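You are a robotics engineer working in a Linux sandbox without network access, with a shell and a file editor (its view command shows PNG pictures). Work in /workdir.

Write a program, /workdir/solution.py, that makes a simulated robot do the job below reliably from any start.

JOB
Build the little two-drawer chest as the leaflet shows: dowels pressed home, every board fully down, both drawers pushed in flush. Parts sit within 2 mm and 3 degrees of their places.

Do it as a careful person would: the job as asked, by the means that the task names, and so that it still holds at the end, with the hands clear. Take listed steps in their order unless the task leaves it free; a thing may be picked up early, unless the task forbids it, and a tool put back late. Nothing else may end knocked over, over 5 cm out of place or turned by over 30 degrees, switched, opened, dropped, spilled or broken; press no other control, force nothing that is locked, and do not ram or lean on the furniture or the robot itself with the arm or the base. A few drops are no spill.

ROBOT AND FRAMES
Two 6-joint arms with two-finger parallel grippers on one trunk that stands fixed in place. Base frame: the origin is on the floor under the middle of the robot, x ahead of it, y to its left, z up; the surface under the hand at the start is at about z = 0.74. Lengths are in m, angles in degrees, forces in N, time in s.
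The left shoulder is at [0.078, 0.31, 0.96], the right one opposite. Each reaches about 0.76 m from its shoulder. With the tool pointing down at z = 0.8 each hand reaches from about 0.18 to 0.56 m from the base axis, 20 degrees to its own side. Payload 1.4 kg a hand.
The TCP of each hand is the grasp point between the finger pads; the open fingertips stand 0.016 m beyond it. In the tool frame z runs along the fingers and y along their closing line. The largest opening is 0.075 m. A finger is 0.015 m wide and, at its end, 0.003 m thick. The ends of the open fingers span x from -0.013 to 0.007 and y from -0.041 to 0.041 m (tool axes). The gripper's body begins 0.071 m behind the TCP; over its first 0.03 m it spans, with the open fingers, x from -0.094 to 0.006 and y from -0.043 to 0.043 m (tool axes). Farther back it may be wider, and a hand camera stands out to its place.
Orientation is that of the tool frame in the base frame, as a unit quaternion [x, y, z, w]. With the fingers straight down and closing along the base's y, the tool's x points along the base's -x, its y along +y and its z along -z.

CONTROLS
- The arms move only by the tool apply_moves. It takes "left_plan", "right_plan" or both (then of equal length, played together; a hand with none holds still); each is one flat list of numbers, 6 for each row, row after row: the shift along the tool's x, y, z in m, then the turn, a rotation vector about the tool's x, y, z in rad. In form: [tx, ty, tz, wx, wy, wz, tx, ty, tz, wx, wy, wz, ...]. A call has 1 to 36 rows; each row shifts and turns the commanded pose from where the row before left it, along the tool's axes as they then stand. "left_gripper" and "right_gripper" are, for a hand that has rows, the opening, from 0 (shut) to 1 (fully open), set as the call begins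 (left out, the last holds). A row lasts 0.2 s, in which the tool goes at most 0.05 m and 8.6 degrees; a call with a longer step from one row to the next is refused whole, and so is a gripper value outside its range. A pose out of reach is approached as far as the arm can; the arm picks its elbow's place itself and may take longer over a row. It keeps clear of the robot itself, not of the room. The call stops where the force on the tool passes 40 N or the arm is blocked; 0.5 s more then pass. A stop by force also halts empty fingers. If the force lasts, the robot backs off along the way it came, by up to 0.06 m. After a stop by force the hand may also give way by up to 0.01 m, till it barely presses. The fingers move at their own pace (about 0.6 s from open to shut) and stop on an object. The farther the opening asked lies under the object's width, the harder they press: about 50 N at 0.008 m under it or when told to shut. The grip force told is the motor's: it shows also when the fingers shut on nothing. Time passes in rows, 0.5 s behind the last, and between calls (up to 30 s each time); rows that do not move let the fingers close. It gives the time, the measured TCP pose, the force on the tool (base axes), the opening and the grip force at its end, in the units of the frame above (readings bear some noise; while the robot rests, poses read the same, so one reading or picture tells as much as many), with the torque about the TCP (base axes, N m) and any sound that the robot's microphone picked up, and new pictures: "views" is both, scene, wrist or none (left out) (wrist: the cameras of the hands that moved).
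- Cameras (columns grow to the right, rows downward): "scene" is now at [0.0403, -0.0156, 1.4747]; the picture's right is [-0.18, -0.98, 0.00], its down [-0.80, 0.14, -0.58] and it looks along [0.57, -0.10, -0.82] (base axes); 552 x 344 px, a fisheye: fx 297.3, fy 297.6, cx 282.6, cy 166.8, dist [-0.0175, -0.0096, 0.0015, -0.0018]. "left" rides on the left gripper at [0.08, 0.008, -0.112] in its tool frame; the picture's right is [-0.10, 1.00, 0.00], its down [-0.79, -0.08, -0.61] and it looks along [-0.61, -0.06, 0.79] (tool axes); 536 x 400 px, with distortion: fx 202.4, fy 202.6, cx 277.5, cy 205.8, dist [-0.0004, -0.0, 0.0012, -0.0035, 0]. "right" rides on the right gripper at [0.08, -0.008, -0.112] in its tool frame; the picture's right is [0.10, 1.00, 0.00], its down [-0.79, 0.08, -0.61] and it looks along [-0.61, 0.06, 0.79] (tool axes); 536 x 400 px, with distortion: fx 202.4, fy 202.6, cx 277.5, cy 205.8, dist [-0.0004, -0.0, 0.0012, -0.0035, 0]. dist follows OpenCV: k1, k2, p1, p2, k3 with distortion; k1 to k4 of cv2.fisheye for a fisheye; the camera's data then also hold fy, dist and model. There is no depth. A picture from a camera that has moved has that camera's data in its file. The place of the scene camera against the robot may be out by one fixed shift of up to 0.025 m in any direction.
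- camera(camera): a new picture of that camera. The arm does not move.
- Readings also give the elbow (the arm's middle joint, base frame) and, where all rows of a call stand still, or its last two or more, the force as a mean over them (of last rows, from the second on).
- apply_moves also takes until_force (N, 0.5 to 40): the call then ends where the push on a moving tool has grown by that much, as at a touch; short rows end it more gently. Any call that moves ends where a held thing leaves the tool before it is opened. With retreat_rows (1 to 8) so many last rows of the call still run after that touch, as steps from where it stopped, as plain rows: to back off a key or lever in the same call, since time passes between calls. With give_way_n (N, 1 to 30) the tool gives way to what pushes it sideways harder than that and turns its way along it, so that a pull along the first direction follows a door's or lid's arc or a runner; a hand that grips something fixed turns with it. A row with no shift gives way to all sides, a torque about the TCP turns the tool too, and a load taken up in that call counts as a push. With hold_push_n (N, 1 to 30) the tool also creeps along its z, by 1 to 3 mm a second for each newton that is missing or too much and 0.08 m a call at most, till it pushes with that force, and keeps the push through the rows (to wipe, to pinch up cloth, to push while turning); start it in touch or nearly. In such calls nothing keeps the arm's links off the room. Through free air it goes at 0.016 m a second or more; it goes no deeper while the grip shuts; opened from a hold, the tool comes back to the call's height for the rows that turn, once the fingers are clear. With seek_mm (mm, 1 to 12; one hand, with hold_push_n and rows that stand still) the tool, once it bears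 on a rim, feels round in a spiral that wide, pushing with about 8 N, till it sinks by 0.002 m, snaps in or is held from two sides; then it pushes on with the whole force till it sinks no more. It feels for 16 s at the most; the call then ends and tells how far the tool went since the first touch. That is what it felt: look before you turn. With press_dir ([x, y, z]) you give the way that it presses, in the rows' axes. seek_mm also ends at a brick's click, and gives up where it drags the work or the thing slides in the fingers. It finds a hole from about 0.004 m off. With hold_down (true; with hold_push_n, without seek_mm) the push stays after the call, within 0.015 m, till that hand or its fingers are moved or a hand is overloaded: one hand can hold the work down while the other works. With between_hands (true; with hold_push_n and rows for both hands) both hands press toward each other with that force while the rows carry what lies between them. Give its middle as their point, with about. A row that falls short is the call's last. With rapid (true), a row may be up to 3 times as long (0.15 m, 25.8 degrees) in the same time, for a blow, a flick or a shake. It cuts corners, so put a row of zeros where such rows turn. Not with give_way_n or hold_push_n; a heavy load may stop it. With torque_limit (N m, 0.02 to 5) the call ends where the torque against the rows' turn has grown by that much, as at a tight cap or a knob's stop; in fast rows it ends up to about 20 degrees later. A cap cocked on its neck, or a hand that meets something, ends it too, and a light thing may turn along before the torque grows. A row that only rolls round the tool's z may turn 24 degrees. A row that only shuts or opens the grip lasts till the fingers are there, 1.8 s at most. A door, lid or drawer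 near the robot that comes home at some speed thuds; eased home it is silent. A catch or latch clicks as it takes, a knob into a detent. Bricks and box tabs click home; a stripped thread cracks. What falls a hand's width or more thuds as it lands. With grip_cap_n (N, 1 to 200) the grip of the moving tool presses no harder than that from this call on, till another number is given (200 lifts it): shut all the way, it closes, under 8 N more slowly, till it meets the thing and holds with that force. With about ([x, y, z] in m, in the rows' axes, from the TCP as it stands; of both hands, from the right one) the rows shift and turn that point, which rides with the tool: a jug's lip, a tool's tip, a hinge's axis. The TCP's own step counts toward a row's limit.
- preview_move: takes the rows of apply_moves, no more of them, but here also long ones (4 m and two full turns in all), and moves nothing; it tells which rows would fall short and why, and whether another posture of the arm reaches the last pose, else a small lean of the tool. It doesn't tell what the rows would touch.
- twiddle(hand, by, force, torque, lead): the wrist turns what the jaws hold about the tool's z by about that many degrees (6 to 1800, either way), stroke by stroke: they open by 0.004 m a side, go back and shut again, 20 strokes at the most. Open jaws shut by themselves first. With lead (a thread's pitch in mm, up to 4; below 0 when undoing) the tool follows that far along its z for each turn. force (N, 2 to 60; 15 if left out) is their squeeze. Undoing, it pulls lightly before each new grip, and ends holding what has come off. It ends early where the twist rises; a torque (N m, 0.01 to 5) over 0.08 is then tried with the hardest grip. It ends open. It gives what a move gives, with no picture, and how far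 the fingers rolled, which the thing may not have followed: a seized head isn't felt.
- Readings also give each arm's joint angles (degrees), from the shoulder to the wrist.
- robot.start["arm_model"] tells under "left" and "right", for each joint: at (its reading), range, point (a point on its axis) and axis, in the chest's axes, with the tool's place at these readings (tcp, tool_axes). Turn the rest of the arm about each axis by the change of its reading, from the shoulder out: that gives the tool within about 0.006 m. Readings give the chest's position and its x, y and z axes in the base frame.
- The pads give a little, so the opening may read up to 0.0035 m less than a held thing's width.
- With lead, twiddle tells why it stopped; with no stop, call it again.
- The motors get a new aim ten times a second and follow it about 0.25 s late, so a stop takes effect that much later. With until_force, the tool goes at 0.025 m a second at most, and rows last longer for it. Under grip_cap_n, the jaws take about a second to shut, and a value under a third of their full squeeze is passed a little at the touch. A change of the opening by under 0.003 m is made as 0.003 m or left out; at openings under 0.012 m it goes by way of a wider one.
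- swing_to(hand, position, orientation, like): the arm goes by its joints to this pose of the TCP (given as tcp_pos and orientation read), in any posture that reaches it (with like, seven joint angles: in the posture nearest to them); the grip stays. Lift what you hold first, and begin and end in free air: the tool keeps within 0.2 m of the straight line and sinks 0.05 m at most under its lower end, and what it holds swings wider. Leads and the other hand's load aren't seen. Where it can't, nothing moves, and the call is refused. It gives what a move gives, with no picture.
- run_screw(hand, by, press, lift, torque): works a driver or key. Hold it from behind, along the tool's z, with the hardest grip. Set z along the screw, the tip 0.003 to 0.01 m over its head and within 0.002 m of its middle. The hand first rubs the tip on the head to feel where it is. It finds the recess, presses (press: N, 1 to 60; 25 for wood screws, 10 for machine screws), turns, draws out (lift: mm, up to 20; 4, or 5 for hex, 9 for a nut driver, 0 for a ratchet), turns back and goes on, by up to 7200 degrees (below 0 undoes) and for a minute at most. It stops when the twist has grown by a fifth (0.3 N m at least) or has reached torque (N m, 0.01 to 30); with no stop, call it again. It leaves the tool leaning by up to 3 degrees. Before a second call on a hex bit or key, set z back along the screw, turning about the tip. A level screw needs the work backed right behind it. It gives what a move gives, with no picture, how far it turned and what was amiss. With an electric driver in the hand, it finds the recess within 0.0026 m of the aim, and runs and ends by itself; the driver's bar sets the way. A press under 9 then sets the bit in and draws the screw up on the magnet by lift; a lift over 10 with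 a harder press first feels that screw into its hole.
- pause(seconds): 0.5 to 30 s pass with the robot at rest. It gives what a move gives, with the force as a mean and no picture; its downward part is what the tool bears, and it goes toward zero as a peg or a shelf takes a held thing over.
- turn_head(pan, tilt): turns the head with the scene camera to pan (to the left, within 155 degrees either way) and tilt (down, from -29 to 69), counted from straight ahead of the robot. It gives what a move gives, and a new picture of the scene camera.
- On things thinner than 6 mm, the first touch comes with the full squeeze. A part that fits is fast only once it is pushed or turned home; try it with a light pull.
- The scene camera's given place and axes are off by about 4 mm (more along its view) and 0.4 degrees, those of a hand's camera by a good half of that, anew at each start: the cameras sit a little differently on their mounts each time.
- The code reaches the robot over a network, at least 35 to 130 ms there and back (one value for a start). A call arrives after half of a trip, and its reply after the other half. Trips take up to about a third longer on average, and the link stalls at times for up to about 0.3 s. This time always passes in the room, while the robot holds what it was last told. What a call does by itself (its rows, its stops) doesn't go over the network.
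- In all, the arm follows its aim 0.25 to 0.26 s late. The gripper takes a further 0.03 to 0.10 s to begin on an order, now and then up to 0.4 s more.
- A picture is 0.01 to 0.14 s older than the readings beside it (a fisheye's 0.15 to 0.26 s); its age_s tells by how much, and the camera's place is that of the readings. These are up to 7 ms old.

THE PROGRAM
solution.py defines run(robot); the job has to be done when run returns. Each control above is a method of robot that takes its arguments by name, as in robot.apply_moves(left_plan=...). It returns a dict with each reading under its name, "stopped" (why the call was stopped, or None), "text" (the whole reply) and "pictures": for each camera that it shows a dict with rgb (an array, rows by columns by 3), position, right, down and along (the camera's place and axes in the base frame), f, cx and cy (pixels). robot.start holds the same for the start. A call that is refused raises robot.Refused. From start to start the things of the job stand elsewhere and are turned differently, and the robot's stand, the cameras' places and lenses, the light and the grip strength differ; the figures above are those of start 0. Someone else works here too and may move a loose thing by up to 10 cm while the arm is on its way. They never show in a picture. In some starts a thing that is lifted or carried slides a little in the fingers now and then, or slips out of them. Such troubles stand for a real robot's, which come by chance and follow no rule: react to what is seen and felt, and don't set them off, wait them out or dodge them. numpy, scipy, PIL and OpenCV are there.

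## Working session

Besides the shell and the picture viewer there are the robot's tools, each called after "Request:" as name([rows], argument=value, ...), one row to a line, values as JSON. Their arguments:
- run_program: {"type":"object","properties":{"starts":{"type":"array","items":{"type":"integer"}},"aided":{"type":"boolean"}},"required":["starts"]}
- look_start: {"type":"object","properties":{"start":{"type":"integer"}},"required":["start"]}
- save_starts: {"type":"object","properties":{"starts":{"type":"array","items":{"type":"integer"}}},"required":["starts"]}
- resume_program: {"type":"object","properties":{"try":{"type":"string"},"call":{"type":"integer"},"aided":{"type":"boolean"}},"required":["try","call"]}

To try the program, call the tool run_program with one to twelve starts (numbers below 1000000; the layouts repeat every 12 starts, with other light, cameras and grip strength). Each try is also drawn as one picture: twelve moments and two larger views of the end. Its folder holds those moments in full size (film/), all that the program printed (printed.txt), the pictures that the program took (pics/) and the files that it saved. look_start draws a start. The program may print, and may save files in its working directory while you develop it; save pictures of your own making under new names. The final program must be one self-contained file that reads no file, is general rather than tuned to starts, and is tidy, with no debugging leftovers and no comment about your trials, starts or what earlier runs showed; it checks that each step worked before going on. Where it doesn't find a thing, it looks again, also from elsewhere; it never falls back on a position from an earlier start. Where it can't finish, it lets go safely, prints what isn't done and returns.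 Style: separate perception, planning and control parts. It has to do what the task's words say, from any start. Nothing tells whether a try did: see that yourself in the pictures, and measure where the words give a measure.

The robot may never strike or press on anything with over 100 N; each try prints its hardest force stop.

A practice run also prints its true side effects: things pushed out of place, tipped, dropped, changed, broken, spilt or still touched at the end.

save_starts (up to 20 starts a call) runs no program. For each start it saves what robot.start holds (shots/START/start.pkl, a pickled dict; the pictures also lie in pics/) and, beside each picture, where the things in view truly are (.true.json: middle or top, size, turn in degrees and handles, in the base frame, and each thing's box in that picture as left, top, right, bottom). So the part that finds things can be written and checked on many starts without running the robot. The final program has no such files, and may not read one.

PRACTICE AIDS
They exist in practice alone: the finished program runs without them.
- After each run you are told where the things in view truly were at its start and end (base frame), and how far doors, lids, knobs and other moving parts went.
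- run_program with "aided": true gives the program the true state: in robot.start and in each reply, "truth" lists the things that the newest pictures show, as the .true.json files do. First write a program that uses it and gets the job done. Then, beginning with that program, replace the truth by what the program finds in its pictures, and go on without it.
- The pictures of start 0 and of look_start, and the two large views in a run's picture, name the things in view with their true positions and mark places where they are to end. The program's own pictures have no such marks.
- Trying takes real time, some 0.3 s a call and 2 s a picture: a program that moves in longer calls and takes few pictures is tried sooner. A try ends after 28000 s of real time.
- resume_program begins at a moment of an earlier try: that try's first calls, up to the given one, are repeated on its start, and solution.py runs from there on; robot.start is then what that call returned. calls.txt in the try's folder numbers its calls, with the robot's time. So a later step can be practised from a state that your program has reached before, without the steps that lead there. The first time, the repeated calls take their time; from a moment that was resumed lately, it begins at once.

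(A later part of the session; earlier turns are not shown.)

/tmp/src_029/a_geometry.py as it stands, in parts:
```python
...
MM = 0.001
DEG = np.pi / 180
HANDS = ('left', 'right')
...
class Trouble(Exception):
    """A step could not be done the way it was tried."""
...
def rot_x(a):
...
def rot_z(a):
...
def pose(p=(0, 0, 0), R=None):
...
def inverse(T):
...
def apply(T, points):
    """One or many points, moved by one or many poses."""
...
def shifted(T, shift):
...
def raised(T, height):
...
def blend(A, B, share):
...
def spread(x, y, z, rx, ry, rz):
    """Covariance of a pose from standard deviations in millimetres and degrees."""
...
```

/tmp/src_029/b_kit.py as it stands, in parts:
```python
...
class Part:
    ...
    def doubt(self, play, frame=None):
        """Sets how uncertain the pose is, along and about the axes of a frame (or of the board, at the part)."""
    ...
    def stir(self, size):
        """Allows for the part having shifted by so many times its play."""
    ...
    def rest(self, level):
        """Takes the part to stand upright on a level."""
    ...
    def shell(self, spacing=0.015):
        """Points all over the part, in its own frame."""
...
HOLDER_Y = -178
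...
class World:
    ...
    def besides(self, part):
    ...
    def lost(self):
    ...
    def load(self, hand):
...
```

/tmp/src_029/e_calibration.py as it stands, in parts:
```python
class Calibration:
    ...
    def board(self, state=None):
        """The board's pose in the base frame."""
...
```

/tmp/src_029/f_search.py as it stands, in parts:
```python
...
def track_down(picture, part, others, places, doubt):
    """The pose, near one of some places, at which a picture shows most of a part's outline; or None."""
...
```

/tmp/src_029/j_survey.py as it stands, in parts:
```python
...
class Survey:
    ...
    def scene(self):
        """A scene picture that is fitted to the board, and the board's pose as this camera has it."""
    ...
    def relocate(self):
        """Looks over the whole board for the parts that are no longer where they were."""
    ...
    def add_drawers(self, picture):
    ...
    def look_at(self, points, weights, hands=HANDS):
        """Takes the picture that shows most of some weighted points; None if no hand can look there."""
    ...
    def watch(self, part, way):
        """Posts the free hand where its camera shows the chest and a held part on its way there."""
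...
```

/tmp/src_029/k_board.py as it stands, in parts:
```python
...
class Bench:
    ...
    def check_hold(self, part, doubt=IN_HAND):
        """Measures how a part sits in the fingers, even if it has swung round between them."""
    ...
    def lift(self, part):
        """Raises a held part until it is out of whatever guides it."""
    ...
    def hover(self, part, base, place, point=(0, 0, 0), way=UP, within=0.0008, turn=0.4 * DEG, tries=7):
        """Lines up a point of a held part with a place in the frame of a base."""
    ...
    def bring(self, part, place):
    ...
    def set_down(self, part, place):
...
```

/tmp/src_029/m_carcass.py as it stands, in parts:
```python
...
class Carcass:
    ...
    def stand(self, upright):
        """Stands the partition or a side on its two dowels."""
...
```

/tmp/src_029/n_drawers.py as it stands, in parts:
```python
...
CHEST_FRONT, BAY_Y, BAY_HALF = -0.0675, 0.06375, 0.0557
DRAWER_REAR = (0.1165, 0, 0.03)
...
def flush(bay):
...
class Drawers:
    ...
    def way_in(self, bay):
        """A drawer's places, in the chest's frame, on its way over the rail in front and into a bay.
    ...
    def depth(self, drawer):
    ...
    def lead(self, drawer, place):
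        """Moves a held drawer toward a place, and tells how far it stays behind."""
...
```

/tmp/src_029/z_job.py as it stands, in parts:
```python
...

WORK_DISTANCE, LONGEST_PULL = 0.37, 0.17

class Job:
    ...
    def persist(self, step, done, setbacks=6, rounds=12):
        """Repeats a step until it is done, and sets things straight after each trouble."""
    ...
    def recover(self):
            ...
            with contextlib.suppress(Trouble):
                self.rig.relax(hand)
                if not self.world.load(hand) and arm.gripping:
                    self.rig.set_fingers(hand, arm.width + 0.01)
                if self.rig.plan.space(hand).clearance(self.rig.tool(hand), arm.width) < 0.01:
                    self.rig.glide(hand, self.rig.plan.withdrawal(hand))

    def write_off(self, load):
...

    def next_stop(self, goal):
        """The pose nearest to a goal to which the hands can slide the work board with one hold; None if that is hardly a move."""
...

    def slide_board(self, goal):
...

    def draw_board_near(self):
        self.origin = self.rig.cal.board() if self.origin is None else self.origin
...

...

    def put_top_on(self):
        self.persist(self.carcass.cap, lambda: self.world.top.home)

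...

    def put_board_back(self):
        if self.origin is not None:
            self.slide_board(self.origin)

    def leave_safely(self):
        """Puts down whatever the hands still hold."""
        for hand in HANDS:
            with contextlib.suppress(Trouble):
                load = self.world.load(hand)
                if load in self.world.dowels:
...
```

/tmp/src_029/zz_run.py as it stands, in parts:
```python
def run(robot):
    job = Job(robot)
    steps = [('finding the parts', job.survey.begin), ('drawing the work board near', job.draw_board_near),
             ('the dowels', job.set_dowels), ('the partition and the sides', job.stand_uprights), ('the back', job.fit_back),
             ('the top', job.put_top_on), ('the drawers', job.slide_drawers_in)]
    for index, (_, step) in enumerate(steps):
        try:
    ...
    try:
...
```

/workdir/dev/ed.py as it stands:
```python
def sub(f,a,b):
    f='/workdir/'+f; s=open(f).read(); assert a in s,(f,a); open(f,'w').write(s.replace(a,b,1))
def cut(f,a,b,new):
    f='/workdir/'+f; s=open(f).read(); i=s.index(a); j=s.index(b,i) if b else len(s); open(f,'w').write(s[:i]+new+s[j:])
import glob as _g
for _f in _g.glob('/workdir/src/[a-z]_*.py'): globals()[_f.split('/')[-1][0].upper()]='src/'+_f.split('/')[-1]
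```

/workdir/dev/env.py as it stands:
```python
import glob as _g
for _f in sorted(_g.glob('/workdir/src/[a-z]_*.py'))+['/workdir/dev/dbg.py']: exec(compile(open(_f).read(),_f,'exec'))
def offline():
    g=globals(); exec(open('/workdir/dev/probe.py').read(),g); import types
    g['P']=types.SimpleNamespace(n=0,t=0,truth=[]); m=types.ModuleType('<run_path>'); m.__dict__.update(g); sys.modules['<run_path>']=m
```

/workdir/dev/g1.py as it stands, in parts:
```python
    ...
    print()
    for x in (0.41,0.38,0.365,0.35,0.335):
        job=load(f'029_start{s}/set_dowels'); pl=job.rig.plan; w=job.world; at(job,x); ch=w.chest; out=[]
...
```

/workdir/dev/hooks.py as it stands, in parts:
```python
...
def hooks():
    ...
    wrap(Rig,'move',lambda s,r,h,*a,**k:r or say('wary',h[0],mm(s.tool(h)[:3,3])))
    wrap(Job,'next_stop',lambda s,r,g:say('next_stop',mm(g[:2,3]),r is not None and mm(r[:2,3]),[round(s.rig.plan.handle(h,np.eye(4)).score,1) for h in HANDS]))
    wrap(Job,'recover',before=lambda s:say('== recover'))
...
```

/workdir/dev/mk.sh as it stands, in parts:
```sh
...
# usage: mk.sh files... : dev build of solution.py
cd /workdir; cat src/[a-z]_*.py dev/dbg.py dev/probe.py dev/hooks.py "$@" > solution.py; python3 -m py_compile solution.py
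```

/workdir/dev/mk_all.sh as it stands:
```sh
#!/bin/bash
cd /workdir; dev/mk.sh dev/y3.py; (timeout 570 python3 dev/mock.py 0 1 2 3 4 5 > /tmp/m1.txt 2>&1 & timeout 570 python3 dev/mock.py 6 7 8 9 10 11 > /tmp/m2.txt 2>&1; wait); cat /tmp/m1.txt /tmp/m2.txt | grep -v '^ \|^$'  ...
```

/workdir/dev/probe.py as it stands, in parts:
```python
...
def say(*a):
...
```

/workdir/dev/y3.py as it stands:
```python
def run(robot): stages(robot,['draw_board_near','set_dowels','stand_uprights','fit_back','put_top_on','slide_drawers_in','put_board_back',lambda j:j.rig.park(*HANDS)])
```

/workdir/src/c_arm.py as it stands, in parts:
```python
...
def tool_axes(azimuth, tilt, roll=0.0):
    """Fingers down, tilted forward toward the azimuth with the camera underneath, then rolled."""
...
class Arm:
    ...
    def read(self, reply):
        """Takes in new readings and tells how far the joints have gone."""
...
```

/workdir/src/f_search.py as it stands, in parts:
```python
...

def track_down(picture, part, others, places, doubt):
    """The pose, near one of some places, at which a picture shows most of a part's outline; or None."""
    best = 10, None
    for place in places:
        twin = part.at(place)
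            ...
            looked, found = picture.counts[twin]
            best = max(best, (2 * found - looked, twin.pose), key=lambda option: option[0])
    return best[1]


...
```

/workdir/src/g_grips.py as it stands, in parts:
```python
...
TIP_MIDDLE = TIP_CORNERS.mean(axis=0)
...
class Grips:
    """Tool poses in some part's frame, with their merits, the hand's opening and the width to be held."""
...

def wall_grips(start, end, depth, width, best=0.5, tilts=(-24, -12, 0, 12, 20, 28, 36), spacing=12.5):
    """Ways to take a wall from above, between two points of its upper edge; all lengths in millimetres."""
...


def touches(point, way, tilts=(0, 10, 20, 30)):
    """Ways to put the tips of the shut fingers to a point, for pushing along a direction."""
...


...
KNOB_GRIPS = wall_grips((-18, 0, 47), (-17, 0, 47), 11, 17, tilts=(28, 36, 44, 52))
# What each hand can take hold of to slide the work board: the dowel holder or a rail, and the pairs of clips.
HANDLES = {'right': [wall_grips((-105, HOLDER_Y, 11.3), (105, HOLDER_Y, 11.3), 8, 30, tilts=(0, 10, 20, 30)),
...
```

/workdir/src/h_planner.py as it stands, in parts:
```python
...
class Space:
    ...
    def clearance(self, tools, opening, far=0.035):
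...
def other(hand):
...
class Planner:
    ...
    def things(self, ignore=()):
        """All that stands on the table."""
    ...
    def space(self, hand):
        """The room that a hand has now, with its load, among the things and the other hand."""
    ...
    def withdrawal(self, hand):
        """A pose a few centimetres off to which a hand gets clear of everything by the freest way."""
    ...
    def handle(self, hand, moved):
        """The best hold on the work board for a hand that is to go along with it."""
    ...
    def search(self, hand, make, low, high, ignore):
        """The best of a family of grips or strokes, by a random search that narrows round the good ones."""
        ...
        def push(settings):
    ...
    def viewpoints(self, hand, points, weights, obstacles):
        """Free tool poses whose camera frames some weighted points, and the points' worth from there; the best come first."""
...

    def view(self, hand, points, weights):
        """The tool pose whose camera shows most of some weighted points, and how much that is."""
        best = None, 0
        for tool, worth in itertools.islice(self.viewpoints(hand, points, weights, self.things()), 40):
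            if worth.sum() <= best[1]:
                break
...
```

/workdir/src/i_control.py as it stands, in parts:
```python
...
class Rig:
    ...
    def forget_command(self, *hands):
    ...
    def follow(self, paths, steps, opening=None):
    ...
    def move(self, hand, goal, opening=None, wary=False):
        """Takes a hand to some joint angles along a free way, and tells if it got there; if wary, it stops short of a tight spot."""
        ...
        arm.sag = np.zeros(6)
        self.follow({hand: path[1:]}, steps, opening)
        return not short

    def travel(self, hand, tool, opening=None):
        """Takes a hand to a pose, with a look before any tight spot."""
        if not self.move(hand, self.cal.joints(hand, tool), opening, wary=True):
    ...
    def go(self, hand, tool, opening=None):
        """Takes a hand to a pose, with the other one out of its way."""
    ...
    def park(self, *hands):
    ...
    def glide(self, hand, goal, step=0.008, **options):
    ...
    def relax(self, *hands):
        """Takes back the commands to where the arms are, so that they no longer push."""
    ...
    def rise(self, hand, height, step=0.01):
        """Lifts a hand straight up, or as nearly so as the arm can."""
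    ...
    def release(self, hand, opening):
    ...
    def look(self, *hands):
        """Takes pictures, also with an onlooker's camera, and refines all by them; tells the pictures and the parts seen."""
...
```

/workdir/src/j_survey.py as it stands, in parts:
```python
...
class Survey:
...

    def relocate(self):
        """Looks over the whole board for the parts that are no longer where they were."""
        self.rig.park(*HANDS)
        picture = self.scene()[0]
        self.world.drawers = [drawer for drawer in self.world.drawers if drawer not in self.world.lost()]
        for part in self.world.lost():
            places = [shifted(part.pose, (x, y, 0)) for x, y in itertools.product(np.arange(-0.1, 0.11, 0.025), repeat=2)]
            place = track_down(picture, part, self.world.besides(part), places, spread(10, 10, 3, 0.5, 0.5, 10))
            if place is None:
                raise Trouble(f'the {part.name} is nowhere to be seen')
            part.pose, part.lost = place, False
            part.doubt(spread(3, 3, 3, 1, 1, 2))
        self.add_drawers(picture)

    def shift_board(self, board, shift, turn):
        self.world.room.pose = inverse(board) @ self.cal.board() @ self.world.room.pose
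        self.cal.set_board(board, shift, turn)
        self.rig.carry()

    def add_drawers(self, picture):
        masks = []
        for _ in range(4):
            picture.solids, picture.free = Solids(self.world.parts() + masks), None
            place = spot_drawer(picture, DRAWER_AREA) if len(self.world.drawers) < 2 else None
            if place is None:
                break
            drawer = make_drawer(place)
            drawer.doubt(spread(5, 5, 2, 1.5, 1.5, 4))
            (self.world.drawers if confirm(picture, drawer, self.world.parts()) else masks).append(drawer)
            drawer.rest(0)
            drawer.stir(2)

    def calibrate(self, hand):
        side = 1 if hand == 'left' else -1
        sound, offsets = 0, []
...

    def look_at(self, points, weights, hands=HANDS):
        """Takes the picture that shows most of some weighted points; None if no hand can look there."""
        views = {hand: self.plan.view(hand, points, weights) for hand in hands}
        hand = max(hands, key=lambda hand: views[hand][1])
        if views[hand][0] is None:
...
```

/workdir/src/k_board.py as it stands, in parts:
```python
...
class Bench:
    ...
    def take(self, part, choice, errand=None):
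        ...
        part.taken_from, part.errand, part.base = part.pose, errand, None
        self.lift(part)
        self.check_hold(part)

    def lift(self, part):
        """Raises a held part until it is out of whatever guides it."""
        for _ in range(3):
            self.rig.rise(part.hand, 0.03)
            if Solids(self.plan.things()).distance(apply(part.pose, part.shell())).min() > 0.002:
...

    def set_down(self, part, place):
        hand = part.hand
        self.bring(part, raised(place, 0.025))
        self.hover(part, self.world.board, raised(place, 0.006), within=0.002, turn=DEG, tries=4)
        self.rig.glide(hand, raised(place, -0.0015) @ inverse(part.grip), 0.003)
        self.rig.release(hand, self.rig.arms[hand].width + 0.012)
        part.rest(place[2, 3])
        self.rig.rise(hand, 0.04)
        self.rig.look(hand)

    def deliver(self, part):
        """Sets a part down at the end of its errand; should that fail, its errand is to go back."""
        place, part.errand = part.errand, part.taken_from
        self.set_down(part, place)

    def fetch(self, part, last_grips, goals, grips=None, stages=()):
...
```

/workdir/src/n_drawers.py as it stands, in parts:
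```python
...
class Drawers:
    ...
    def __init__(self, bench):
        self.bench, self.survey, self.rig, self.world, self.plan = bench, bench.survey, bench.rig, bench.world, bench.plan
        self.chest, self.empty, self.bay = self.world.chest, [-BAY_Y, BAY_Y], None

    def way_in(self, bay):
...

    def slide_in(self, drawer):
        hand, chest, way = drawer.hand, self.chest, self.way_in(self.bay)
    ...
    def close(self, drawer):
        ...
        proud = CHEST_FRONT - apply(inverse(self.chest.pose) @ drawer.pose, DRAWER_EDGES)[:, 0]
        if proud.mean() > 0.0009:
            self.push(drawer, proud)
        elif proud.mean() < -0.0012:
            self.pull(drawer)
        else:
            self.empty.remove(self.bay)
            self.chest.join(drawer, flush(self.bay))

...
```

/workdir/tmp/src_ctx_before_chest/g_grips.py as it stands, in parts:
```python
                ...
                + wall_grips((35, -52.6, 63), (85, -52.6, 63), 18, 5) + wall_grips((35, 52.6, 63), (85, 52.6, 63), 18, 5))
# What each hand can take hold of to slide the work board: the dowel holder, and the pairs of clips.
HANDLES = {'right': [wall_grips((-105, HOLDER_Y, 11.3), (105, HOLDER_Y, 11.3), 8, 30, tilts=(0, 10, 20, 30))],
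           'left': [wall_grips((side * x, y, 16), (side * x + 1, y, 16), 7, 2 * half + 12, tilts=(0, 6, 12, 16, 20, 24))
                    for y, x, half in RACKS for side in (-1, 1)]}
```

```bash
cd /workdir; cat > /tmp/e2.py <<'E'
exec(open('/workdir/dev/ed.py').read()); Z='src/z_job.py'
cut(G,"# What each hand can take hold of",None,'''# What each hand can take hold of to slide the work board: the dowel holder, and the pairs of clips.
HANDLES = {'right': [wall_grips((-105, HOLDER_Y, 11.3), (105, HOLDER_Y, 11.3), 8, 30, tilts=(0, 10, 20, 30), leans=(0, -7, 7))],
           'left': [wall_grips((side * x - 5, y, 16), (side * x + 5, y, 16), 7, 2 * half + 12, tilts=(0, 6, 12, 16, 20, 24), spacing=5)
                    for y, x, half in RACKS for side in (-1, 1)]}
''')
cut(G,"def wall_grips","def touches",'''def wall_grips(start, end, depth, width, tilts=(-24, -12, 0, 12, 20, 28, 36), leans=(0,), spacing=12.5):
    """Ways to take a wall from above, between two points of its upper edge, the middle being best; all lengths in millimetres."""
    length = np.linalg.norm(np.subtract(end, start))
    start, end = np.array(start) * MM, np.array(end) * MM
    options = []
    for way, tilt, lean in itertools.product((end - start, start - end), tilts, leans):
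        R = rot_z(np.arctan2(way[1], way[0])) @ rot_x(lean * DEG) @ tool_axes(0, tilt * DEG)
        for share in np.linspace(0, 1, 2 * int(length / spacing / 2) + 1):
            point = start + share * (end - start) - [0, 0, depth * MM]
            options.append((pose(point - R @ TIP_MIDDLE, R), -abs(tilt - 8) / 20 - abs(lean) / 2 - abs(share - 0.5) * length / 40))
    return Grips((width + 11) * MM, options, width * MM)


''')
sub(Z,"WORK_DISTANCE, LONGEST_PULL = 0.37, 0.17","""# Where the work board's middle is wanted, ahead of the robot; after the longest pull it still lies safely on the table.
DOWEL_DISTANCE, CARCASS_DISTANCE, LONGEST_PULL = 0.405, 0.35, 0.18""")
cut(Z,"    def draw_board_near","    def put_top_on",'''    def draw_board_near(self, distance):
        self.origin = self.rig.cal.board() if self.origin is None else self.origin
        self.slide_board(shifted(self.origin, [-np.clip(self.origin[0, 3] - distance, 0, LONGEST_PULL), 0, 0]))

    def set_dowels(self):
        self.draw_board_near(DOWEL_DISTANCE)
        self.persist(self.dowelling.advance, lambda: not self.dowelling.empty, 14, 90)

    def stand_uprights(self):
        self.draw_board_near(CARCASS_DISTANCE)
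        for upright in self.world.uprights:
            self.persist(lambda: self.carcass.stand(upright), lambda: upright.home)

    def fit_back(self):
        self.draw_board_near(CARCASS_DISTANCE)
        self.persist(self.carcass.fit_back, lambda: self.world.back.home)

''')
sub('src/zz_run.py',"""    steps = [('finding the parts', job.survey.begin), ('drawing the work board near', job.draw_board_near),
             ('the dowels', job.set_dowels), ('the partition and the sides', job.stand_uprights), ('the back', job.fit_back),
             ('the top', job.put_top_on), ('the drawers', job.slide_drawers_in)]
""","""    steps = [('finding the parts', job.survey.begin), ('the dowels', job.set_dowels), ('the partition and the sides', job.stand_uprights),
             ('the back', job.fit_back), ('the top', job.put_top_on), ('the drawers', job.slide_drawers_in)]
""")
sub('dev/y3.py',"'draw_board_near',","")
E
python3 /tmp/e2.py; sed -i 's/for x in (0.41,0.38,0.365,0.35,0.335):/for x in (0.35,0.34):/' dev/g1.py
(python3 dev/g1.py 84 85 86 88 > /tmp/g1.txt 2>&1 & python3 dev/g1.py 89 91 92 93 94 > /tmp/g2.txt 2>&1; wait); cat /tmp/g1.txt /tmp/g2.txt | grep -v pull
```

```text
84 origin [526.0, 13.9] now [416.9, 13.7]
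   0.35 up [(-0.2,), (-1.4,), (-0.2,)] back -3.3 -1.1 -3.8 top -1.4 drw [-0.4, -0.4] [-0.2, -0.2] ret [-0.0, -1.5]
   0.34 up [(-0.2,), (-1.6,), (-0.2,)] back -2.5 -1.1 -3.8 top -1.0 drw [-0.4, -0.4] [-0.2, -0.2] ret [-0.0, -1.5]
85 origin [503.6, 102.3] now [421.9, 101.6]
   0.35 up [(-0.2,), (-0.3,), (-0.2,)] back -2.5 -1.1 -3.8 top -1.0 drw [-0.4, -0.4] [-0.2, -0.2] ret [-0.0, -1.4]
   0.34 up [(-0.2,), (-0.2,), (-0.2,)] back -2.2 -2.0 -3.8 top -0.7 drw [-0.4, -0.4] [-0.2, -0.2] ret [-0.0, -1.4]
86 origin [504.4, 202.9] now [416.9, 200.5]
   0.35 up [(-0.2,), (-0.2,), (-0.2,)] back -1.2 -inf -inf top -0.2 drw [-0.4, -0.4] [-0.2, -0.8] ret [-0.0, -2.1]
   0.34 up [(-0.2,), (-0.2,), (-0.2,)] back -1.1 -inf -inf top -0.2 drw [-0.4, -0.4] [-0.2, -0.8] ret [-0.0, -3.0]
88 origin [494.3, 200.0] now [423.5, 200.0]
   0.35 up [(-0.2,), (-0.2,), (-0.2,)] back -1.4 -inf -inf top -0.2 drw [-0.4, -0.4] [-0.2, -0.2] ret [-0.0, -2.0]
   0.34 up [(-0.2,), (-0.2,), (-0.2,)] back -1.2 -inf -inf top -0.2 drw [-0.4, -0.4] [-0.2, -0.2] ret [-0.0, -7.8]
89 origin [507.9, 151.9] now [415.1, 149.9]
   0.35 up [(-0.2,), (-0.2,), (-0.2,)] back -1.8 -inf -inf top -0.2 drw [-0.4, -0.4] [-0.2, -0.2] ret [-0.0, -1.7]
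   0.34 up [(-0.2,), (-0.2,), (-0.2,)] back -1.4 -1.1 -5.4 top -0.2 drw [-0.4, -0.4] [-0.2, -0.2] ret [-0.0, -1.7]
91 origin [481.8, 170.4] now [407.5, 169.7]
   0.35 up [(-0.2,), (-0.2,), (-0.2,)] back -1.2 -inf -inf top -0.2 drw [-0.4, -0.4] [-0.2, -0.2] ret [-0.0, -0.9]
   0.34 up [(-0.2,), (-0.2,), (-0.2,)] back -1.2 -inf -inf top -0.2 drw [-0.4, -0.4] [-0.2, -0.2] ret [-0.0, -1.6]
92 origin [523.2, -7.3] now [416.7, -7.8]
   0.35 up [(-0.2,), (-1.4,), (-0.2,)] back -10.7 -1.1 -3.8 top -1.4 drw [-0.4, -0.4] [-0.4, -0.2] ret [-0.0, -1.4]
   0.34 up [(-0.2,), (-1.8,), (-0.2,)] back -2.6 -1.1 -3.8 top -1.0 drw [-0.4, -0.4] [-0.7, -0.2] ret [-0.0, -1.4]
93 origin [498.7, 95.7] now [407.8, 93.9]
   0.35 up [(-0.2,), (-0.2,), (-0.2,)] back -1.7 -1.1 -3.8 top -0.6 drw [-0.4, -0.4] [-0.2, -0.2] ret [-0.0, -1.4]
   0.34 up [(-0.2,), (-0.2,), (-0.2,)] back -1.9 -1.1 -3.8 top -0.6 drw [-0.4, -0.4] [-0.2, -0.2] ret [-0.0, -1.4]
94 origin [494.8, -52.7] now [404.5, -50.6]
   0.35 up [(-0.2,), (-1.9,), (-0.2,)] back -22.7 -2.6 -3.2 top -1.0 drw [-0.4, -0.4] [-0.2, -0.2] ret [-0.0, -1.3]
   0.34 up [(-0.2,), (-1.6,), (-0.2,)] back -25.8 -1.1 -3.8 top -1.0 drw [-0.4, -0.4] [-0.2, -0.2] ret [-0.0, -1.3]
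```

```bash
cd /workdir; grep -n "take back" runs/029_start84/log.txt | cut -c1-200; awk '/== take back/{f=1} f' runs/029_start84/log.txt | cut -c1-220 | head -30; grep checkpoint runs/029_start84/log.txt; echo; for r in 86 88 89 92 93; do grep "look" runs/029_start$r/log.txt | python3 -c "
import sys,re
n=0;bad=[]
for l in sys.stdin:
    m=re.search(r\"'held', \((\d+), (\d+)\)\",l)
    if m:
        a,b=map(int,m.groups()); n+=1
        if b<max(6,0.5*a): bad.append((l.split()[0],a,b))
print(n,bad)"; done; cat dev/replay.py | head -30
```

```text
431:[660 1280s] == take back ([0.2, 323.6, -0.5], [0.2, -0.0, -0.2]) ([2.0, 323.0, 37.0], 90.0, 0) left -1.1 [-40.8, 0.0, 70.7] [ 0.21  0.   -0.98]
[660 1280s] == take back ([0.2, 323.6, -0.5], [0.2, -0.0, -0.2]) ([2.0, 323.0, 37.0], 90.0, 0) left -1.1 [-40.8, 0.0, 70.7] [ 0.21  0.   -0.98]
[662 1283s] look l [(160, 172)] unseen []
[663 1285s] settle l [-0.5, -0.4, -0.4]
[664 1286s] look l [(145, 159)] unseen []
[665 1288s] settle l [-0.1, 0.6, -0.3]
[666 1289s] look l [(132, 145)] unseen []
[667 1290s] fingers l 0.0 2.2 tip [-38.1, 322.3, 53.7]
[669 1293s] look l [(141, 147)] unseen [] ('held', (21, 21), [-20.6, -0.6, 79.2], [-0.24, 0.02, -0.97])
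[669 1293s] == pass_on back right -4.2 [97.8, -0.0, 67.3] [-0.64  0.   -0.77]
[671 1301s]   ! {'stopped': 'stopped in row 5 (left hand): the held thing left the tool; the commanded pose is now the measured one', 'stopped in row 5 (left hand)': 'the held thing left the tool; the commanded pose is n
[671 1301s] TROUBLE stopped in row 5 (left hand): the held thing left the tool; the commanded pose is now the measured one
[671 1301s] == recover
[675 1306s] == relocate ['back']
[678 1314s] TROUBLE the back is nowhere to be seen
[678 1314s] == recover
[682 1322s] == relocate ['back']
[685 1327s] TROUBLE the back is nowhere to be seen
[685 1327s] == recover
[689 1335s] == relocate ['back']
[692 1340s] TROUBLE the back is nowhere to be seen
[692 1340s] == recover
[696 1348s] == relocate ['back']
[699 1354s] TROUBLE the back is nowhere to be seen
[699 1354s] == recover
[703 1362s] == relocate ['back']
[706 1367s] TROUBLE the back is nowhere to be seen
[706 1367s] == recover
[710 1375s] == relocate ['back']
[713 1381s] TROUBLE the back is nowhere to be seen
[713 1381s] Traceback (most recent call last):
[57 128s] checkpoint draw_board_near
[530 1009s] checkpoint set_dowels
[631 1221s] checkpoint stand_uprights

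118 [('[88', 8, 5), ('[92', 8, 5), ('[113', 1, 1), ('[115', 7, 3), ('[168', 8, 5), ('[180', 8, 5), ('[190', 6, 5), ('[195', 8, 5), ('[210', 8, 5), ('[235', 5, 4), ('[258', 7, 5), ('[261', 8, 5), ('[271', 6, 5), ('[275', 6, 4), ('[291', 3, 3), ('[340', 6, 5), ('[344', 6, 4), ('[522', 8, 5), ('[535', 8, 4), ('[571', 8, 3), ('[608', 21, 9), ('[614', 6, 5), ('[616', 6, 3), ('[621', 6, 2)]
117 [('[142', 1, 1), ('[160', 5, 5), ('[162', 6, 4), ('[164', 4, 1), ('[310', 6, 5), ('[312', 6, 4), ('[314', 6, 4), ('[396', 9, 5), ('[487', 6, 4), ('[489', 8, 4), ('[524', 7, 5), ('[526', 8, 3), ('[529', 8, 5)]
116 [('[147', 7, 5), ('[170', 19, 8), ('[224', 8, 4), ('[375', 3, 1), ('[377', 3, 3), ('[556', 2, 1)]
129 [('[102', 8, 4), ('[104', 8, 4), ('[122', 1, 1), ('[124', 4, 3), ('[126', 4, 3), ('[158', 16, 7), ('[173', 6, 3), ('[212', 0, 0), ('[362', 7, 5), ('[408', 6, 5), ('[410', 6, 5), ('[417', 6, 5), ('[424', 5, 4), ('[426', 8, 4), ('[444', 6, 5), ('[446', 6, 4), ('[448', 6, 5), ('[497', 8, 5)]
146 [('[87', 2, 2), ('[89', 6, 5), ('[91', 6, 5), ('[111', 0, 0), ('[195', 5, 4), ('[197', 5, 4), ('[199', 5, 2), ('[357', 7, 4), ('[401', 0, 0), ('[421', 7, 4), ('[473', 6, 4), ('[480', 6, 4)]
# usage: python3 dev/replay.py run [hookfile] : repeats a run from its log with its own solution.py; keeps the pictures in /tmp/pics_run.pkl
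import sys,os,pickle
RUN=sys.argv[1]; SRC=os.environ.get('SRC') or f'/workdir/runs/{RUN}/solution.py'
exec(compile(open(SRC if os.path.exists(SRC) else '/workdir/solution.py').read(),'solution.py','exec'))
os.chdir('/workdir'); R=Replay(RUN); R.Refused=type('Refused',(Exception,),{}); os.makedirs('/tmp/rp',exist_ok=True)
_w=with_rgb
def with_rgb(run,i,r):
    r=dict(r); r['pictures']={c:dict(p,rgb=cv2.imread('/workdir/'+p['file'])[...,::-1]) for c,p in r.get('pictures',{}).items()}; return r
os.chdir('/tmp/rp'); os.system('rm -f log.txt'); SHOTS=[]
def grab(rig,r,*h):
    for p in r[0]: SHOTS.append(dict(n=P.n,hand=p.hand,pose=p.pose,data=R.L[R.i][2]['pictures'][p.hand],parts=[(q.name,q.pose,q.hand) for q in rig.world.parts()],hands=[(k,rig.arms[k].width,rig.tool(k)) for k in HANDS],room=rig.world.room.pose,truth=R.L[R.i][2].get('truth'),board=true_board(),fingers=rig.cal.fingers[p.hand]))
wrap(Rig,'look',grab); keep=lambda *a:None
if len(sys.argv)>2: exec(open('/workdir/'+sys.argv[2]).read())
run(R); pickle.dump(SHOTS,open(f'/tmp/pics_{RUN}.pkl','wb'))
```

```bash
cd /workdir; sed -n 222,229p runs/029_start87/log.txt | cut -c1-200; python3 dev/tr.py 029_start87 340 360 dowel 2>&1 | head -20; ls runs/029_start87/ov | sed -n '/034[0-9]\|035[0-9]/p' | tr '\n' ' '; python3 dev/cr.py 029_start87 2 2 350r:140,120,260,200 353r:140,120,260,200; python3 dev/jt.py 029_start87 right 347 356
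```

```text
[346 653s] == pick [3.2, -23.9, 4.1] [3.0, -23.0, 4.0] right -1.3 True known 2 empty 2
[349 666s] look r [(280, 306)] unseen []
[352 672s] settle r [0.0, 0.4, -0.4]
[353 672s] look r [(218, 232)] unseen []
[355 675s] fingers r 0.0 0.0 tip [-5.1, -25.7, -1.2]
[355 675s] TROUBLE the right fingers have missed their hold
[355 675s] == recover
[359 682s] == pick [-118.2, -155.2, 3.8] [42.0, -128.0, 21.0] right -2.3 True known 1 empty 2
340 apply [([116, 126, 37], -67.0, 178), ([44, 127, 21], -24.0, 1), ([114, -128, 21], -22.0, 0), ([3, -23, 4], 6.0, 90)]  0.0064 0.0204
341 apply [([115, 127, 21], -66.0, 176), ([44, 127, 21], -24.0, 1), ([114, -128, 21], -22.0, 0), ([3, -23, 4], 6.0, 90)] snap 0.0064 0.0204
342 swing [([115, 127, 21], -66.0, 177), ([44, 127, 21], -24.0, 1), ([114, -128, 21], -22.0, 0), ([3, -23, 4], 6.0, 90)]  0.0064 0.0204
344 apply [([116, 127, 21], -66.0, 178), ([44, 127, 21], -24.0, 1), ([114, -128, 21], -22.0, 0), ([3, -23, 4], 6.0, 90)]  0.0204 0.0204
349 apply [([42, -128, 21], -26.0, 180), ([116, 127, 21], -66.0, 178), ([44, 127, 21], -24.0, 1), ([114, -128, 21], -22.0, 0), ([3, -23, 4], 6.0, 90)]  0.0204 0.0356
351 apply [([42, -128, 21], -26.0, 180), ([116, 127, 21], -66.0, 178), ([44, 127, 21], -24.0, 1), ([114, -128, 21], -22.0, 0), ([6, -23, 4], 6.0, 90)]  0.0204 0.0356
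355 apply [([42, -128, 21], -26.0, 180), ([116, 127, 21], -66.0, 178), ([44, 127, 21], -24.0, 1), ([114, -128, 21], -22.0, 0), ([11, -30, 4], 10.0, 90)]  0.0204 0.0
358 apply [([42, -128, 21], -26.0, 180), ([116, 127, 21], -66.0, 178), ([44, 127, 21], -24.0, 1), ([114, -128, 21], -22.0, 0), ([13, -29, 4], 0.0, 90)]  0.0204 0.0
0340_l.jpg 0346_l.jpg 0349_r.jpg 0353_r.jpg 348 27 dc 84.61 56.56 -50.85  5.90  5.73 58.96 | dq 83.92 58.60 -56.10  7.89  4.86 57.69 | lead  0.66 -2.09  4.77 -1.89  0.83  0.16 F [-5 -4 -1] 
349 1 dc  0.00  0.00  0.00  0.00  0.00  0.00 | dq -0.00  0.01 -0.02  0.05  0.00 -0.00 | lead  0.66 -2.10  4.79 -1.94  0.82  0.16 F [-5 -4  0] 
350 7 dc  0.71 -0.58  8.00 -7.12  0.55 -0.00 | dq  0.59 -0.77  9.23 -7.09  0.49  0.10 | lead  0.78 -1.91  3.56 -1.97  0.89  0.06 F [ 5  4 -1] 
351 4 dc  0.13  0.77 -1.23 -0.00  0.10 -0.00 | dq  0.20  0.61 -1.88 -0.00  0.12  0.04 | lead  0.71 -1.75  4.21 -1.96  0.86  0.01 F [2 1 0] 
352 4 dc -0.14 -0.69  0.67  0.00 -0.00  0.00 | dq -0.15  0.01  0.17  0.30  0.02 -0.03 | lead  0.73 -2.45  4.70 -2.26  0.84  0.04 F [-3 -1 -2] 
353 1 dc  0.00  0.00  0.00  0.00  0.00  0.00 | dq  0.00 -0.00 -0.02 -0.01 -0.00  0.00 | lead  0.73 -2.45  4.72 -2.25  0.84  0.04 F [-2  0 -1] 
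354 6 dc  0.13  1.15  1.65 -2.42 -0.00  0.00 | dq  0.16  0.11  2.33 -2.15 -0.01 -0.03 | lead  0.70 -1.41  4.04 -2.52  0.85  0.07 F [0 0 1] 
355 1 dc  0.00  0.00  0.00  0.00  0.00  0.00 | dq -0.04 -0.28  0.67 -0.73 -0.18  0.11 | lead  0.73 -1.13  3.37 -1.78  1.04 -0.03 F [6 3 4] Traceback (most recent call last):
  File "/workdir/dev/cr.py", line 6, in <module>
    n,*c=a.split(':'); f=glob.glob(f'/workdir/runs/{run}/ov/{int(n.rstrip("lr")):04d}_{n[-1] if n[-1] in "lr" else "?"}.jpg')[0]; im=cv2.imread(f)
                         ~~~~~~~~~~~~~~~~~~~~~~~~~~~~~~~~~~~~~~~~~~~~~~~~~~~~~~~~~~~~~~~~~~~~~~~~~~~~~~~~~~~~~~~~~~~~~~~~~~~~^^^
IndexError: list index out of range
```

```bash
cd /workdir; python3 dev/jt.py 029_start87 right 300 349 | cut -c1-170 | head -30; python3 - <<'E'
import pickle
L=pickle.load(open('runs/029_start87/log.pkl','rb'))
for i,(n,k,r) in enumerate(L):
    if 320<=i<=347 and (r.get('stopped') or 'hold_push_n' in k or n!='apply_moves'): print(i,n,{a:b for a,b in k.items() if 'plan' not in a and a not in('position','orientation','press_dir')},r.get('stopped'),r.get('heard'))
E
```

```text
300 1 dc  0.00  0.00  0.00  0.00  0.00  0.00 | dq -0.05  0.07 -0.12  0.05 -0.22  0.04 | lead  0.48  0.33  0.27 -0.02 -0.35  0.21 F [-2 -2  0] [ 48.  30. 104.  38.  -6. -2
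301 5 dc -0.18  1.33  1.02 -2.20  0.00 -0.00 | dq  0.03  1.24  0.78 -1.51  0.07  0.02 | lead  0.27  0.43  0.52 -0.71 -0.42  0.18 F [0 0 6] 
302 1 dc  0.00  0.00  0.00  0.00  0.00  0.00 | dq -0.15  0.01  0.02 -0.14  0.16 -0.09 | lead  0.42  0.41  0.50 -0.57 -0.58  0.28 F [0 0 7] 
303 7 dc -0.24 -4.68 -4.05  8.89 -0.00  0.00 | dq -0.27 -3.67 -4.41  8.09 -0.16 -0.13 | lead  0.45 -0.59  0.85  0.23 -0.42  0.41 F [ 0  0 -2] 
304 1 dc  0.00  0.00  0.00  0.00  0.00  0.00 | dq  0.00 -0.03 -0.01  0.06 -0.00 -0.00 | lead  0.44 -0.56  0.86  0.17 -0.42  0.41 F [ 0  1 -2] 
305 25 dc -35.62  8.83 -30.87 19.67  0.29 88.28 | dq -35.27  8.08 -30.51 19.55  0.21 88.58 | lead  0.09  0.19  0.50  0.29 -0.33  0.11 F [-5  0 -2] 
306 1 dc  0.00  0.00  0.00  0.00  0.00  0.00 | dq -0.00 -0.01  0.01  0.01 -0.00  0.02 | lead  0.09  0.20  0.49  0.28 -0.33  0.09 F [-5 -1 -1] 
308 1 dc  0.00  0.00  0.00  0.00  0.00  0.00 | dq  0.01  0.00 -0.00 -0.00 -0.00  0.01 | lead  0.10  0.08  0.66  0.18 -0.32  0.10 F [-3 -1 -1] 
313 1 dc  0.00  0.00  0.00  0.00  0.00  0.00 | dq  0.00  0.00  0.00  0.00  0.00  0.00 | lead  0.11  0.06  0.68  0.14 -0.31  0.04 F [-2  0  0] 
317 1 dc  0.00  0.00  0.00  0.00  0.00  0.00 | dq  0.00  0.00  0.00  0.00  0.00  0.00 | lead  0.13  0.04  0.68  0.15 -0.25  0.00 F [-1  0  1] 
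320 1 dc  0.00  0.00  0.00  0.00  0.00  0.00 | dq  0.00  0.00  0.00  0.00  0.00  0.00 | lead  0.13  0.04  0.66  0.15 -0.25  0.01 F [-1  0  0] 
322 1 dc  0.00  0.00  0.00  0.00  0.00  0.00 | dq -0.03  0.04 -0.18  0.09 -0.05 -0.06 | lead  0.15 -0.02  0.85  0.06 -0.26  0.07 F [-4 -1 -1] 
323 8 dc -2.69  0.84 -9.03  8.79 -0.56 -3.08 | dq -2.68  0.84 -9.17  8.67 -0.50 -2.13 | lead  0.13 -0.01  1.00  0.18 -0.32 -0.87 F [-6 -1 -2] 
324 1 dc  0.00  0.00  0.00  0.00  0.00  0.00 | dq -0.00  0.01 -0.02  0.05  0.01 -0.04 | lead  0.14 -0.02  1.02  0.13 -0.33 -0.83 F [-5  0 -1] 
325 21 dc -56.18 -30.39 37.92 -12.40 -0.30 -89.23 | dq -56.01 -30.21 39.25 -12.28 -0.62 -88.90 | lead -0.03 -0.20 -0.31  0.01 -0.01 -1.16 F [ 2 -2  1] 
342 0 dc  0.00  0.00  0.00  0.00  0.00  0.00 | dq  0.00  0.00  0.00  0.00  0.00  0.00 | lead -0.04 -0.05 -0.48  0.11 -0.04 -1.11 F [ 0 -1 -1] 
348 27 dc 84.61 56.56 -50.85  5.90  5.73 58.96 | dq 83.92 58.60 -56.10  7.89  4.86 57.69 | lead  0.66 -2.09  4.77 -1.89  0.83  0.16 F [-5 -4 -1] 
349 1 dc  0.00  0.00  0.00  0.00  0.00  0.00 | dq -0.00  0.01 -0.02  0.05  0.00 -0.00 | lead  0.66 -2.10  4.79 -1.94  0.82  0.16 F [-5 -4  0] 
341 apply_moves {'hold_push_n': 22, 'seek_mm': 6} stopped in row 8 (left hand): it sank and bears again, or is held from two sides; the commanded pose is now the measured one snap
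342 swing_to {'hand': 'left'} None None
```

```bash
cd /workdir; cat > /tmp/e3.py <<'E'
exec(open('/workdir/dev/ed.py').read()); Z='src/z_job.py'
# safety net for a command that is out of step
sub(I,"""        self.follow({hand: path[1:]}, steps, opening)
        return not short
""","""        self.follow({hand: path[1:]}, steps, opening)
        if np.abs(arm.command - arm.q).max() > 2.2 * DEG:
            self.forget_command(hand)
        return not short
""")
# E: recover
sub(Z,"""                if self.rig.plan.space(hand).clearance(self.rig.tool(hand), arm.width) < 0.01:
                    self.rig.glide(hand, self.rig.plan.withdrawal(hand))
""","""                bulky = self.world.load(hand) not in (None, *self.world.dowels)
                if not bulky and self.rig.plan.space(hand).clearance(self.rig.tool(hand), arm.width) < 0.01:
                    self.rig.glide(hand, self.rig.plan.withdrawal(hand))
""")
cut(N,"    def slide_in","        self.rig.relax(hand)\n        self.rig.release(hand, self.rig.arms[hand].width + 0.008)",'''    def back_out(self, drawer, way):
        """Takes a held drawer back along its way in, if it is on that way."""
        if np.linalg.norm((inverse(self.chest.pose) @ drawer.pose - flush(self.bay))[1:3, 3]) < 0.025:
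            for place in [*way[::-1], shifted(way[0], (-0.015, 0, 0))]:
                if place[0, 3] < self.depth(drawer) - 0.002:
                    self.lead(drawer, place)
            self.chest.stir(1.5)

    def slide_in(self, drawer):
        hand, chest, way = drawer.hand, self.chest, self.way_in(self.bay)
        self.back_out(drawer, way)
        self.bench.bring(drawer, chest.pose @ shifted(way[0], (-0.008, 0, 0.02)))
        self.survey.watch(drawer, chest.pose @ way[[0, -1]])
        self.bench.hover(drawer, chest, way[0], DRAWER_REAR, chest.pose[:3, 0], 0.001, 0.6 * DEG)
        self.rig.park(other(hand))
        for place in way[1:]:
            if not any(self.lead(drawer, place) < lag for lag in (0.003, 0.005)):
                raise Trouble('the drawer has caught on its way in')
''')
# K
sub(N,"        self.chest, self.empty, self.bay = self.world.chest, [-BAY_Y, BAY_Y], None\n","        self.chest, self.empty, self.bay, self.pushes = self.world.chest, [-BAY_Y, BAY_Y], None, 0\n")
sub(N,"""        if proud.mean() > 0.0009:
            self.push(drawer, proud)
""","""        if proud.mean() > (0.0009 if self.pushes < 2 else 0.0014):
            self.pushes += 1
            self.push(drawer, proud)
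""")
sub(N,"""            self.empty.remove(self.bay)
            self.chest.join""","""            self.pushes = 0
            self.empty.remove(self.bay)
            self.chest.join""")
# return push: take a tighter hold if there is no better one
cut(Z,"    def next_stop","    def draw_board_near",'''    def next_stop(self, goal, least):
        """The pose nearest to a goal to which the hands can slide the work board with holds that score enough; None if that is hardly a move."""
        here = self.rig.cal.board()
        distance = np.linalg.norm((goal - here)[:2, 3])
        for length in np.arange(distance, 0.014, -0.006):
            place = blend(here, goal, length / distance)
            if all(self.rig.plan.handle(hand, inverse(here) @ place).score > least for hand in HANDS):
                return place
        return None

    def slide_board(self, goal, least=-4):
        self.persist(lambda: self.bench.slide_board(self.next_stop(goal, least)), lambda: self.next_stop(goal, least) is None, 3, 6)

''')
cut(Z,"    def put_board_back","    def leave_safely",'''    def put_board_back(self):
        if self.origin is not None:
            for least in (-4, -12):
                self.slide_board(self.origin, least)
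                if np.linalg.norm((self.origin - self.rig.cal.board())[:2, 3]) < 0.025:
                    return
            raise Trouble('the hands find no hold on the work board')

''')
sub('dev/hooks.py',"lambda s,r,g:say('next_stop'","lambda s,r,g,*a:say('next_stop'")
# F: parts that are lost are first looked for from near by
sub(F,'''def track_down(picture, part, others, places, doubt):
    """The pose, near one of some places, at which a picture shows most of a part's outline; or None."""
    best = 10, None
''','''def track_down(picture, part, others, places, doubt, share=0.5):
    """The pose, near one of some places, at which a picture shows most of a part's outline; None unless that is well over a share of it."""
    best = 5, None
''')
sub(F,"best = max(best, (2 * found - looked, twin.pose)","best = max(best, (found - share * looked, twin.pose)")
cut(J,"    def relocate","    def shift_board",'''    def relocate(self):
        """Finds the parts that are no longer where they were: from near by, or else over the whole board."""
        self.rig.park(*HANDS)
        for part in self.world.lost():
            if part not in self.world.drawers:
                self.look_for(part)
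        self.rig.park(*HANDS)
        picture = self.scene()[0]
        self.world.drawers = [drawer for drawer in self.world.drawers if drawer not in self.world.lost()]
        self.add_drawers(picture)
        for part in self.world.lost():
            if not self.recognise(picture, part, 0.5):
                raise Trouble(f'the {part.name} is nowhere to be seen')

    def look_for(self, part):
        """Looks from well above at the place that a lost part was taken from, and at the one where it was last."""
        for place in (part.taken_from, part.pose):
            points = apply(place, part.shell(0.03))
            picture = self.look_at(points, np.ones(len(points)), floor=0.14)
            if not part.lost or picture and picture.sound and self.recognise(picture, part, 0.65):
                return

    def recognise(self, picture, part, share):
        """Tries a lost part in a picture at all places to which it may have gone or leant, and tells if it was found."""
        places = [shifted(part.pose, (x, y, 0)) for x, y in itertools.product(np.arange(-0.1, 0.11, 0.025), repeat=2)]
        places += [place @ pose((x, 0, 0), rot_x(lean * DEG))
                   for place in (part.taken_from, part.pose) for x in (0, -0.015, 0.015) for lean in (0, -10, 10, -22, 22)]
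        place = track_down(picture, part, self.world.besides(part), places, spread(10, 10, 3, 2, 2, 8), share)
        if place is not None:
            part.pose, part.lost = place, False
            part.doubt(spread(3, 3, 3, 1, 1, 2))
        return place is not None

''')
sub(J,'''    def look_at(self, points, weights, hands=HANDS):
        """Takes the picture that shows most of some weighted points; None if no hand can look there."""
        views = {hand: self.plan.view(hand, points, weights) for hand in hands}
        hand = max(hands, key''','''    def look_at(self, points, weights, floor=0.0):
        """Takes the picture that shows most of some weighted points, with the fingers over a floor; None if no hand can look there."""
        views = {hand: self.plan.view(hand, points, weights, floor) for hand in HANDS}
        hand = max(HANDS, key''')
sub(H,'''    def view(self, hand, points, weights):
        """The tool pose whose camera shows most of some weighted points, and how much that is."""
        best = None, 0
        for tool, worth in itertools.islice(self.viewpoints(hand, points, weights, self.things()), 40):
''','''    def view(self, hand, points, weights, floor):
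        """The tool pose over a floor whose camera shows most of some weighted points, and how much that is."""
        best = None, 0
        options = (option for option in self.viewpoints(hand, points, weights, self.things()) if option[0][2, 3] > floor)
        for tool, worth in itertools.islice(options, 40):
''')
# a hold that has become shallow at the lift is given up again
sub(K,"""        self.lift(part)
        self.check_hold(part)

""","""        self.lift(part)
        self.check_hold(part)
        if apply(inverse(part.grip), TIP_MIDDLE)[2] - apply(choice.tool, TIP_MIDDLE)[2] > 0.008:
            self.let_down(part, part.taken_from)
            raise Trouble(f'the {part.name} has slid in the fingers')

""")
cut(K,"    def set_down","    def deliver",'''    def set_down(self, part, place):
        self.bring(part, raised(place, 0.025))
        self.hover(part, self.world.board, raised(place, 0.006), within=0.002, turn=DEG, tries=4)
        self.let_down(part, place)

    def let_down(self, part, place):
        """Lowers a held part onto the place under it, and lets go."""
        hand = part.hand
        self.rig.glide(hand, raised(place, -0.0015) @ inverse(part.grip), 0.003)
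        self.rig.release(hand, self.rig.arms[hand].width + 0.012)
        part.rest(place[2, 3])
        self.rig.rise(hand, 0.04)
        self.rig.look(hand)

''')
E
python3 /tmp/e3.py; grep -n "taken_from" src/*.py; for r in 86 88 89 92 93 84 85 91 94; do python3 - $r <<'E'
import sys,re,numpy as np
L=open(f'/workdir/runs/029_start{sys.argv[1]}/log.txt').read().split('\n'); out=[]
for i,l in enumerate(L):
    m=re.search(r'== take (\D+?) \(.*(left|right) \S+ \[(.*?)\] \[(.*?)\]$',l)
    if m:
        p=np.array(eval(m[3])); z=np.array(m[4].split(),float)
        for k in L[i:i+14]:
            h=re.search(r"'held', \((\d+, \d+)\), (\[.*?\]), (\[.*?\])",k)
            if h: g=np.array(eval(h[2])); a=np.array(eval(h[3])); tip=np.array([0,0,16.]); out.append((m[1][:7],h[1],round((tip-g)@a-(p[2]+16*z[2]),1))); break
print(sys.argv[1],[(a,b,float(c)) for a,b,c in out])
E
done
```

```text
src/b_kit.py:27:        self.pose = self.taken_from = np.eye(4) if at is None else at
src/j_survey.py:65:        for place in (part.taken_from, part.pose):
src/j_survey.py:75:                   for place in (part.taken_from, part.pose) for x in (0, -0.015, 0.015) for lean in (0, -10, 10, -22, 22)]
src/k_board.py:60:        part.taken_from, part.errand, part.base = part.pose, errand, None
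src/k_board.py:64:            self.let_down(part, part.taken_from)
src/k_board.py:118:        place, part.errand = part.errand, part.taken_from
src/z_job.py:118:                    self.bench.set_down(load, load.taken_from)
86 [('drawer', '121, 92', -2.0), ('partiti', '44, 42', 1.1), ('right s', '43, 41', 0.8), ('left si', '44, 42', -0.9), ('back', '27, 27', -0.9), ('top', '30, 28', 2.3), ('drawer', '99, 77', -0.9), ('drawer', '119, 89', -0.5), ('drawer', '116, 86', 1.1), ('drawer', '119, 104', -1.4)]
88 [('top', '31, 30', -1.9), ('drawer', '99, 76', -0.7), ('partiti', '47, 43', -1.0), ('right s', '49, 46', -0.5), ('left si', '49, 45', 1.0), ('back', '28, 27', -1.2), ('top', '35, 33', -1.2), ('drawer', '96, 78', -1.4), ('drawer', '106, 94', -0.3), ('drawer', '126, 99', 0.1), ('drawer', '110, 95', -0.7)]
89 [('partiti', '54, 48', -1.6), ('right s', '53, 46', -1.4), ('left si', '52, 46', -1.2), ('back', '20, 20', -0.9), ('top', '44, 42', -1.7), ('drawer', '111, 95', 1.2), ('drawer', '118, 91', -2.7), ('drawer', '120, 91', -1.0)]
92 [('drawer', '93, 72', -0.0), ('partiti', '44, 43', -1.0), ('right s', '40, 36', -0.3), ('right s', '45, 45', 0.4), ('left si', '46, 41', -0.2), ('back', '20, 19', -2.3), ('top', '43, 39', 1.2), ('drawer', '111, 77', 0.6), ('drawer', '118, 95', -0.5)]
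93 [('top', '33, 32', -2.3), ('partiti', '54, 49', -0.2), ('right s', '50, 29', 6.2), ('right s', '46, 42', 1.7), ('right s', '46, 42', 1.7), ('left si', '55, 50', 0.1), ('back', '28, 24', -1.1), ('back', '21, 19', 2.0), ('top', '31, 30', -2.0), ('drawer', '111, 92', 0.0), ('drawer', '77, 56', -0.9), ('drawer', '102, 84', -1.5)]
84 [('drawer', '119, 83', -5.6), ('top', '30, 29', -0.2), ('partiti', '47, 43', -0.8), ('right s', '35, 33', -0.2), ('left si', '50, 47', -1.2), ('back', '21, 21', 1.4)]
85 [('drawer', '120, 98', -0.3), ('partiti', '54, 49', -1.0), ('right s', '53, 48', -2.6), ('left si', '54, 51', 1.4)]
91 [('drawer', '109, 74', -0.3), ('partiti', '54, 46', -0.0), ('right s', '53, 44', -0.0), ('left si', '53, 48', -0.7), ('back', '25, 23', 1.0), ('top', '30, 29', -0.5), ('drawer', '114, 90', -1.8), ('drawer', '122, 110', 1.2)]
94 [('top', '30, 29', 0.5), ('partiti', '37, 36', 0.4)]
```

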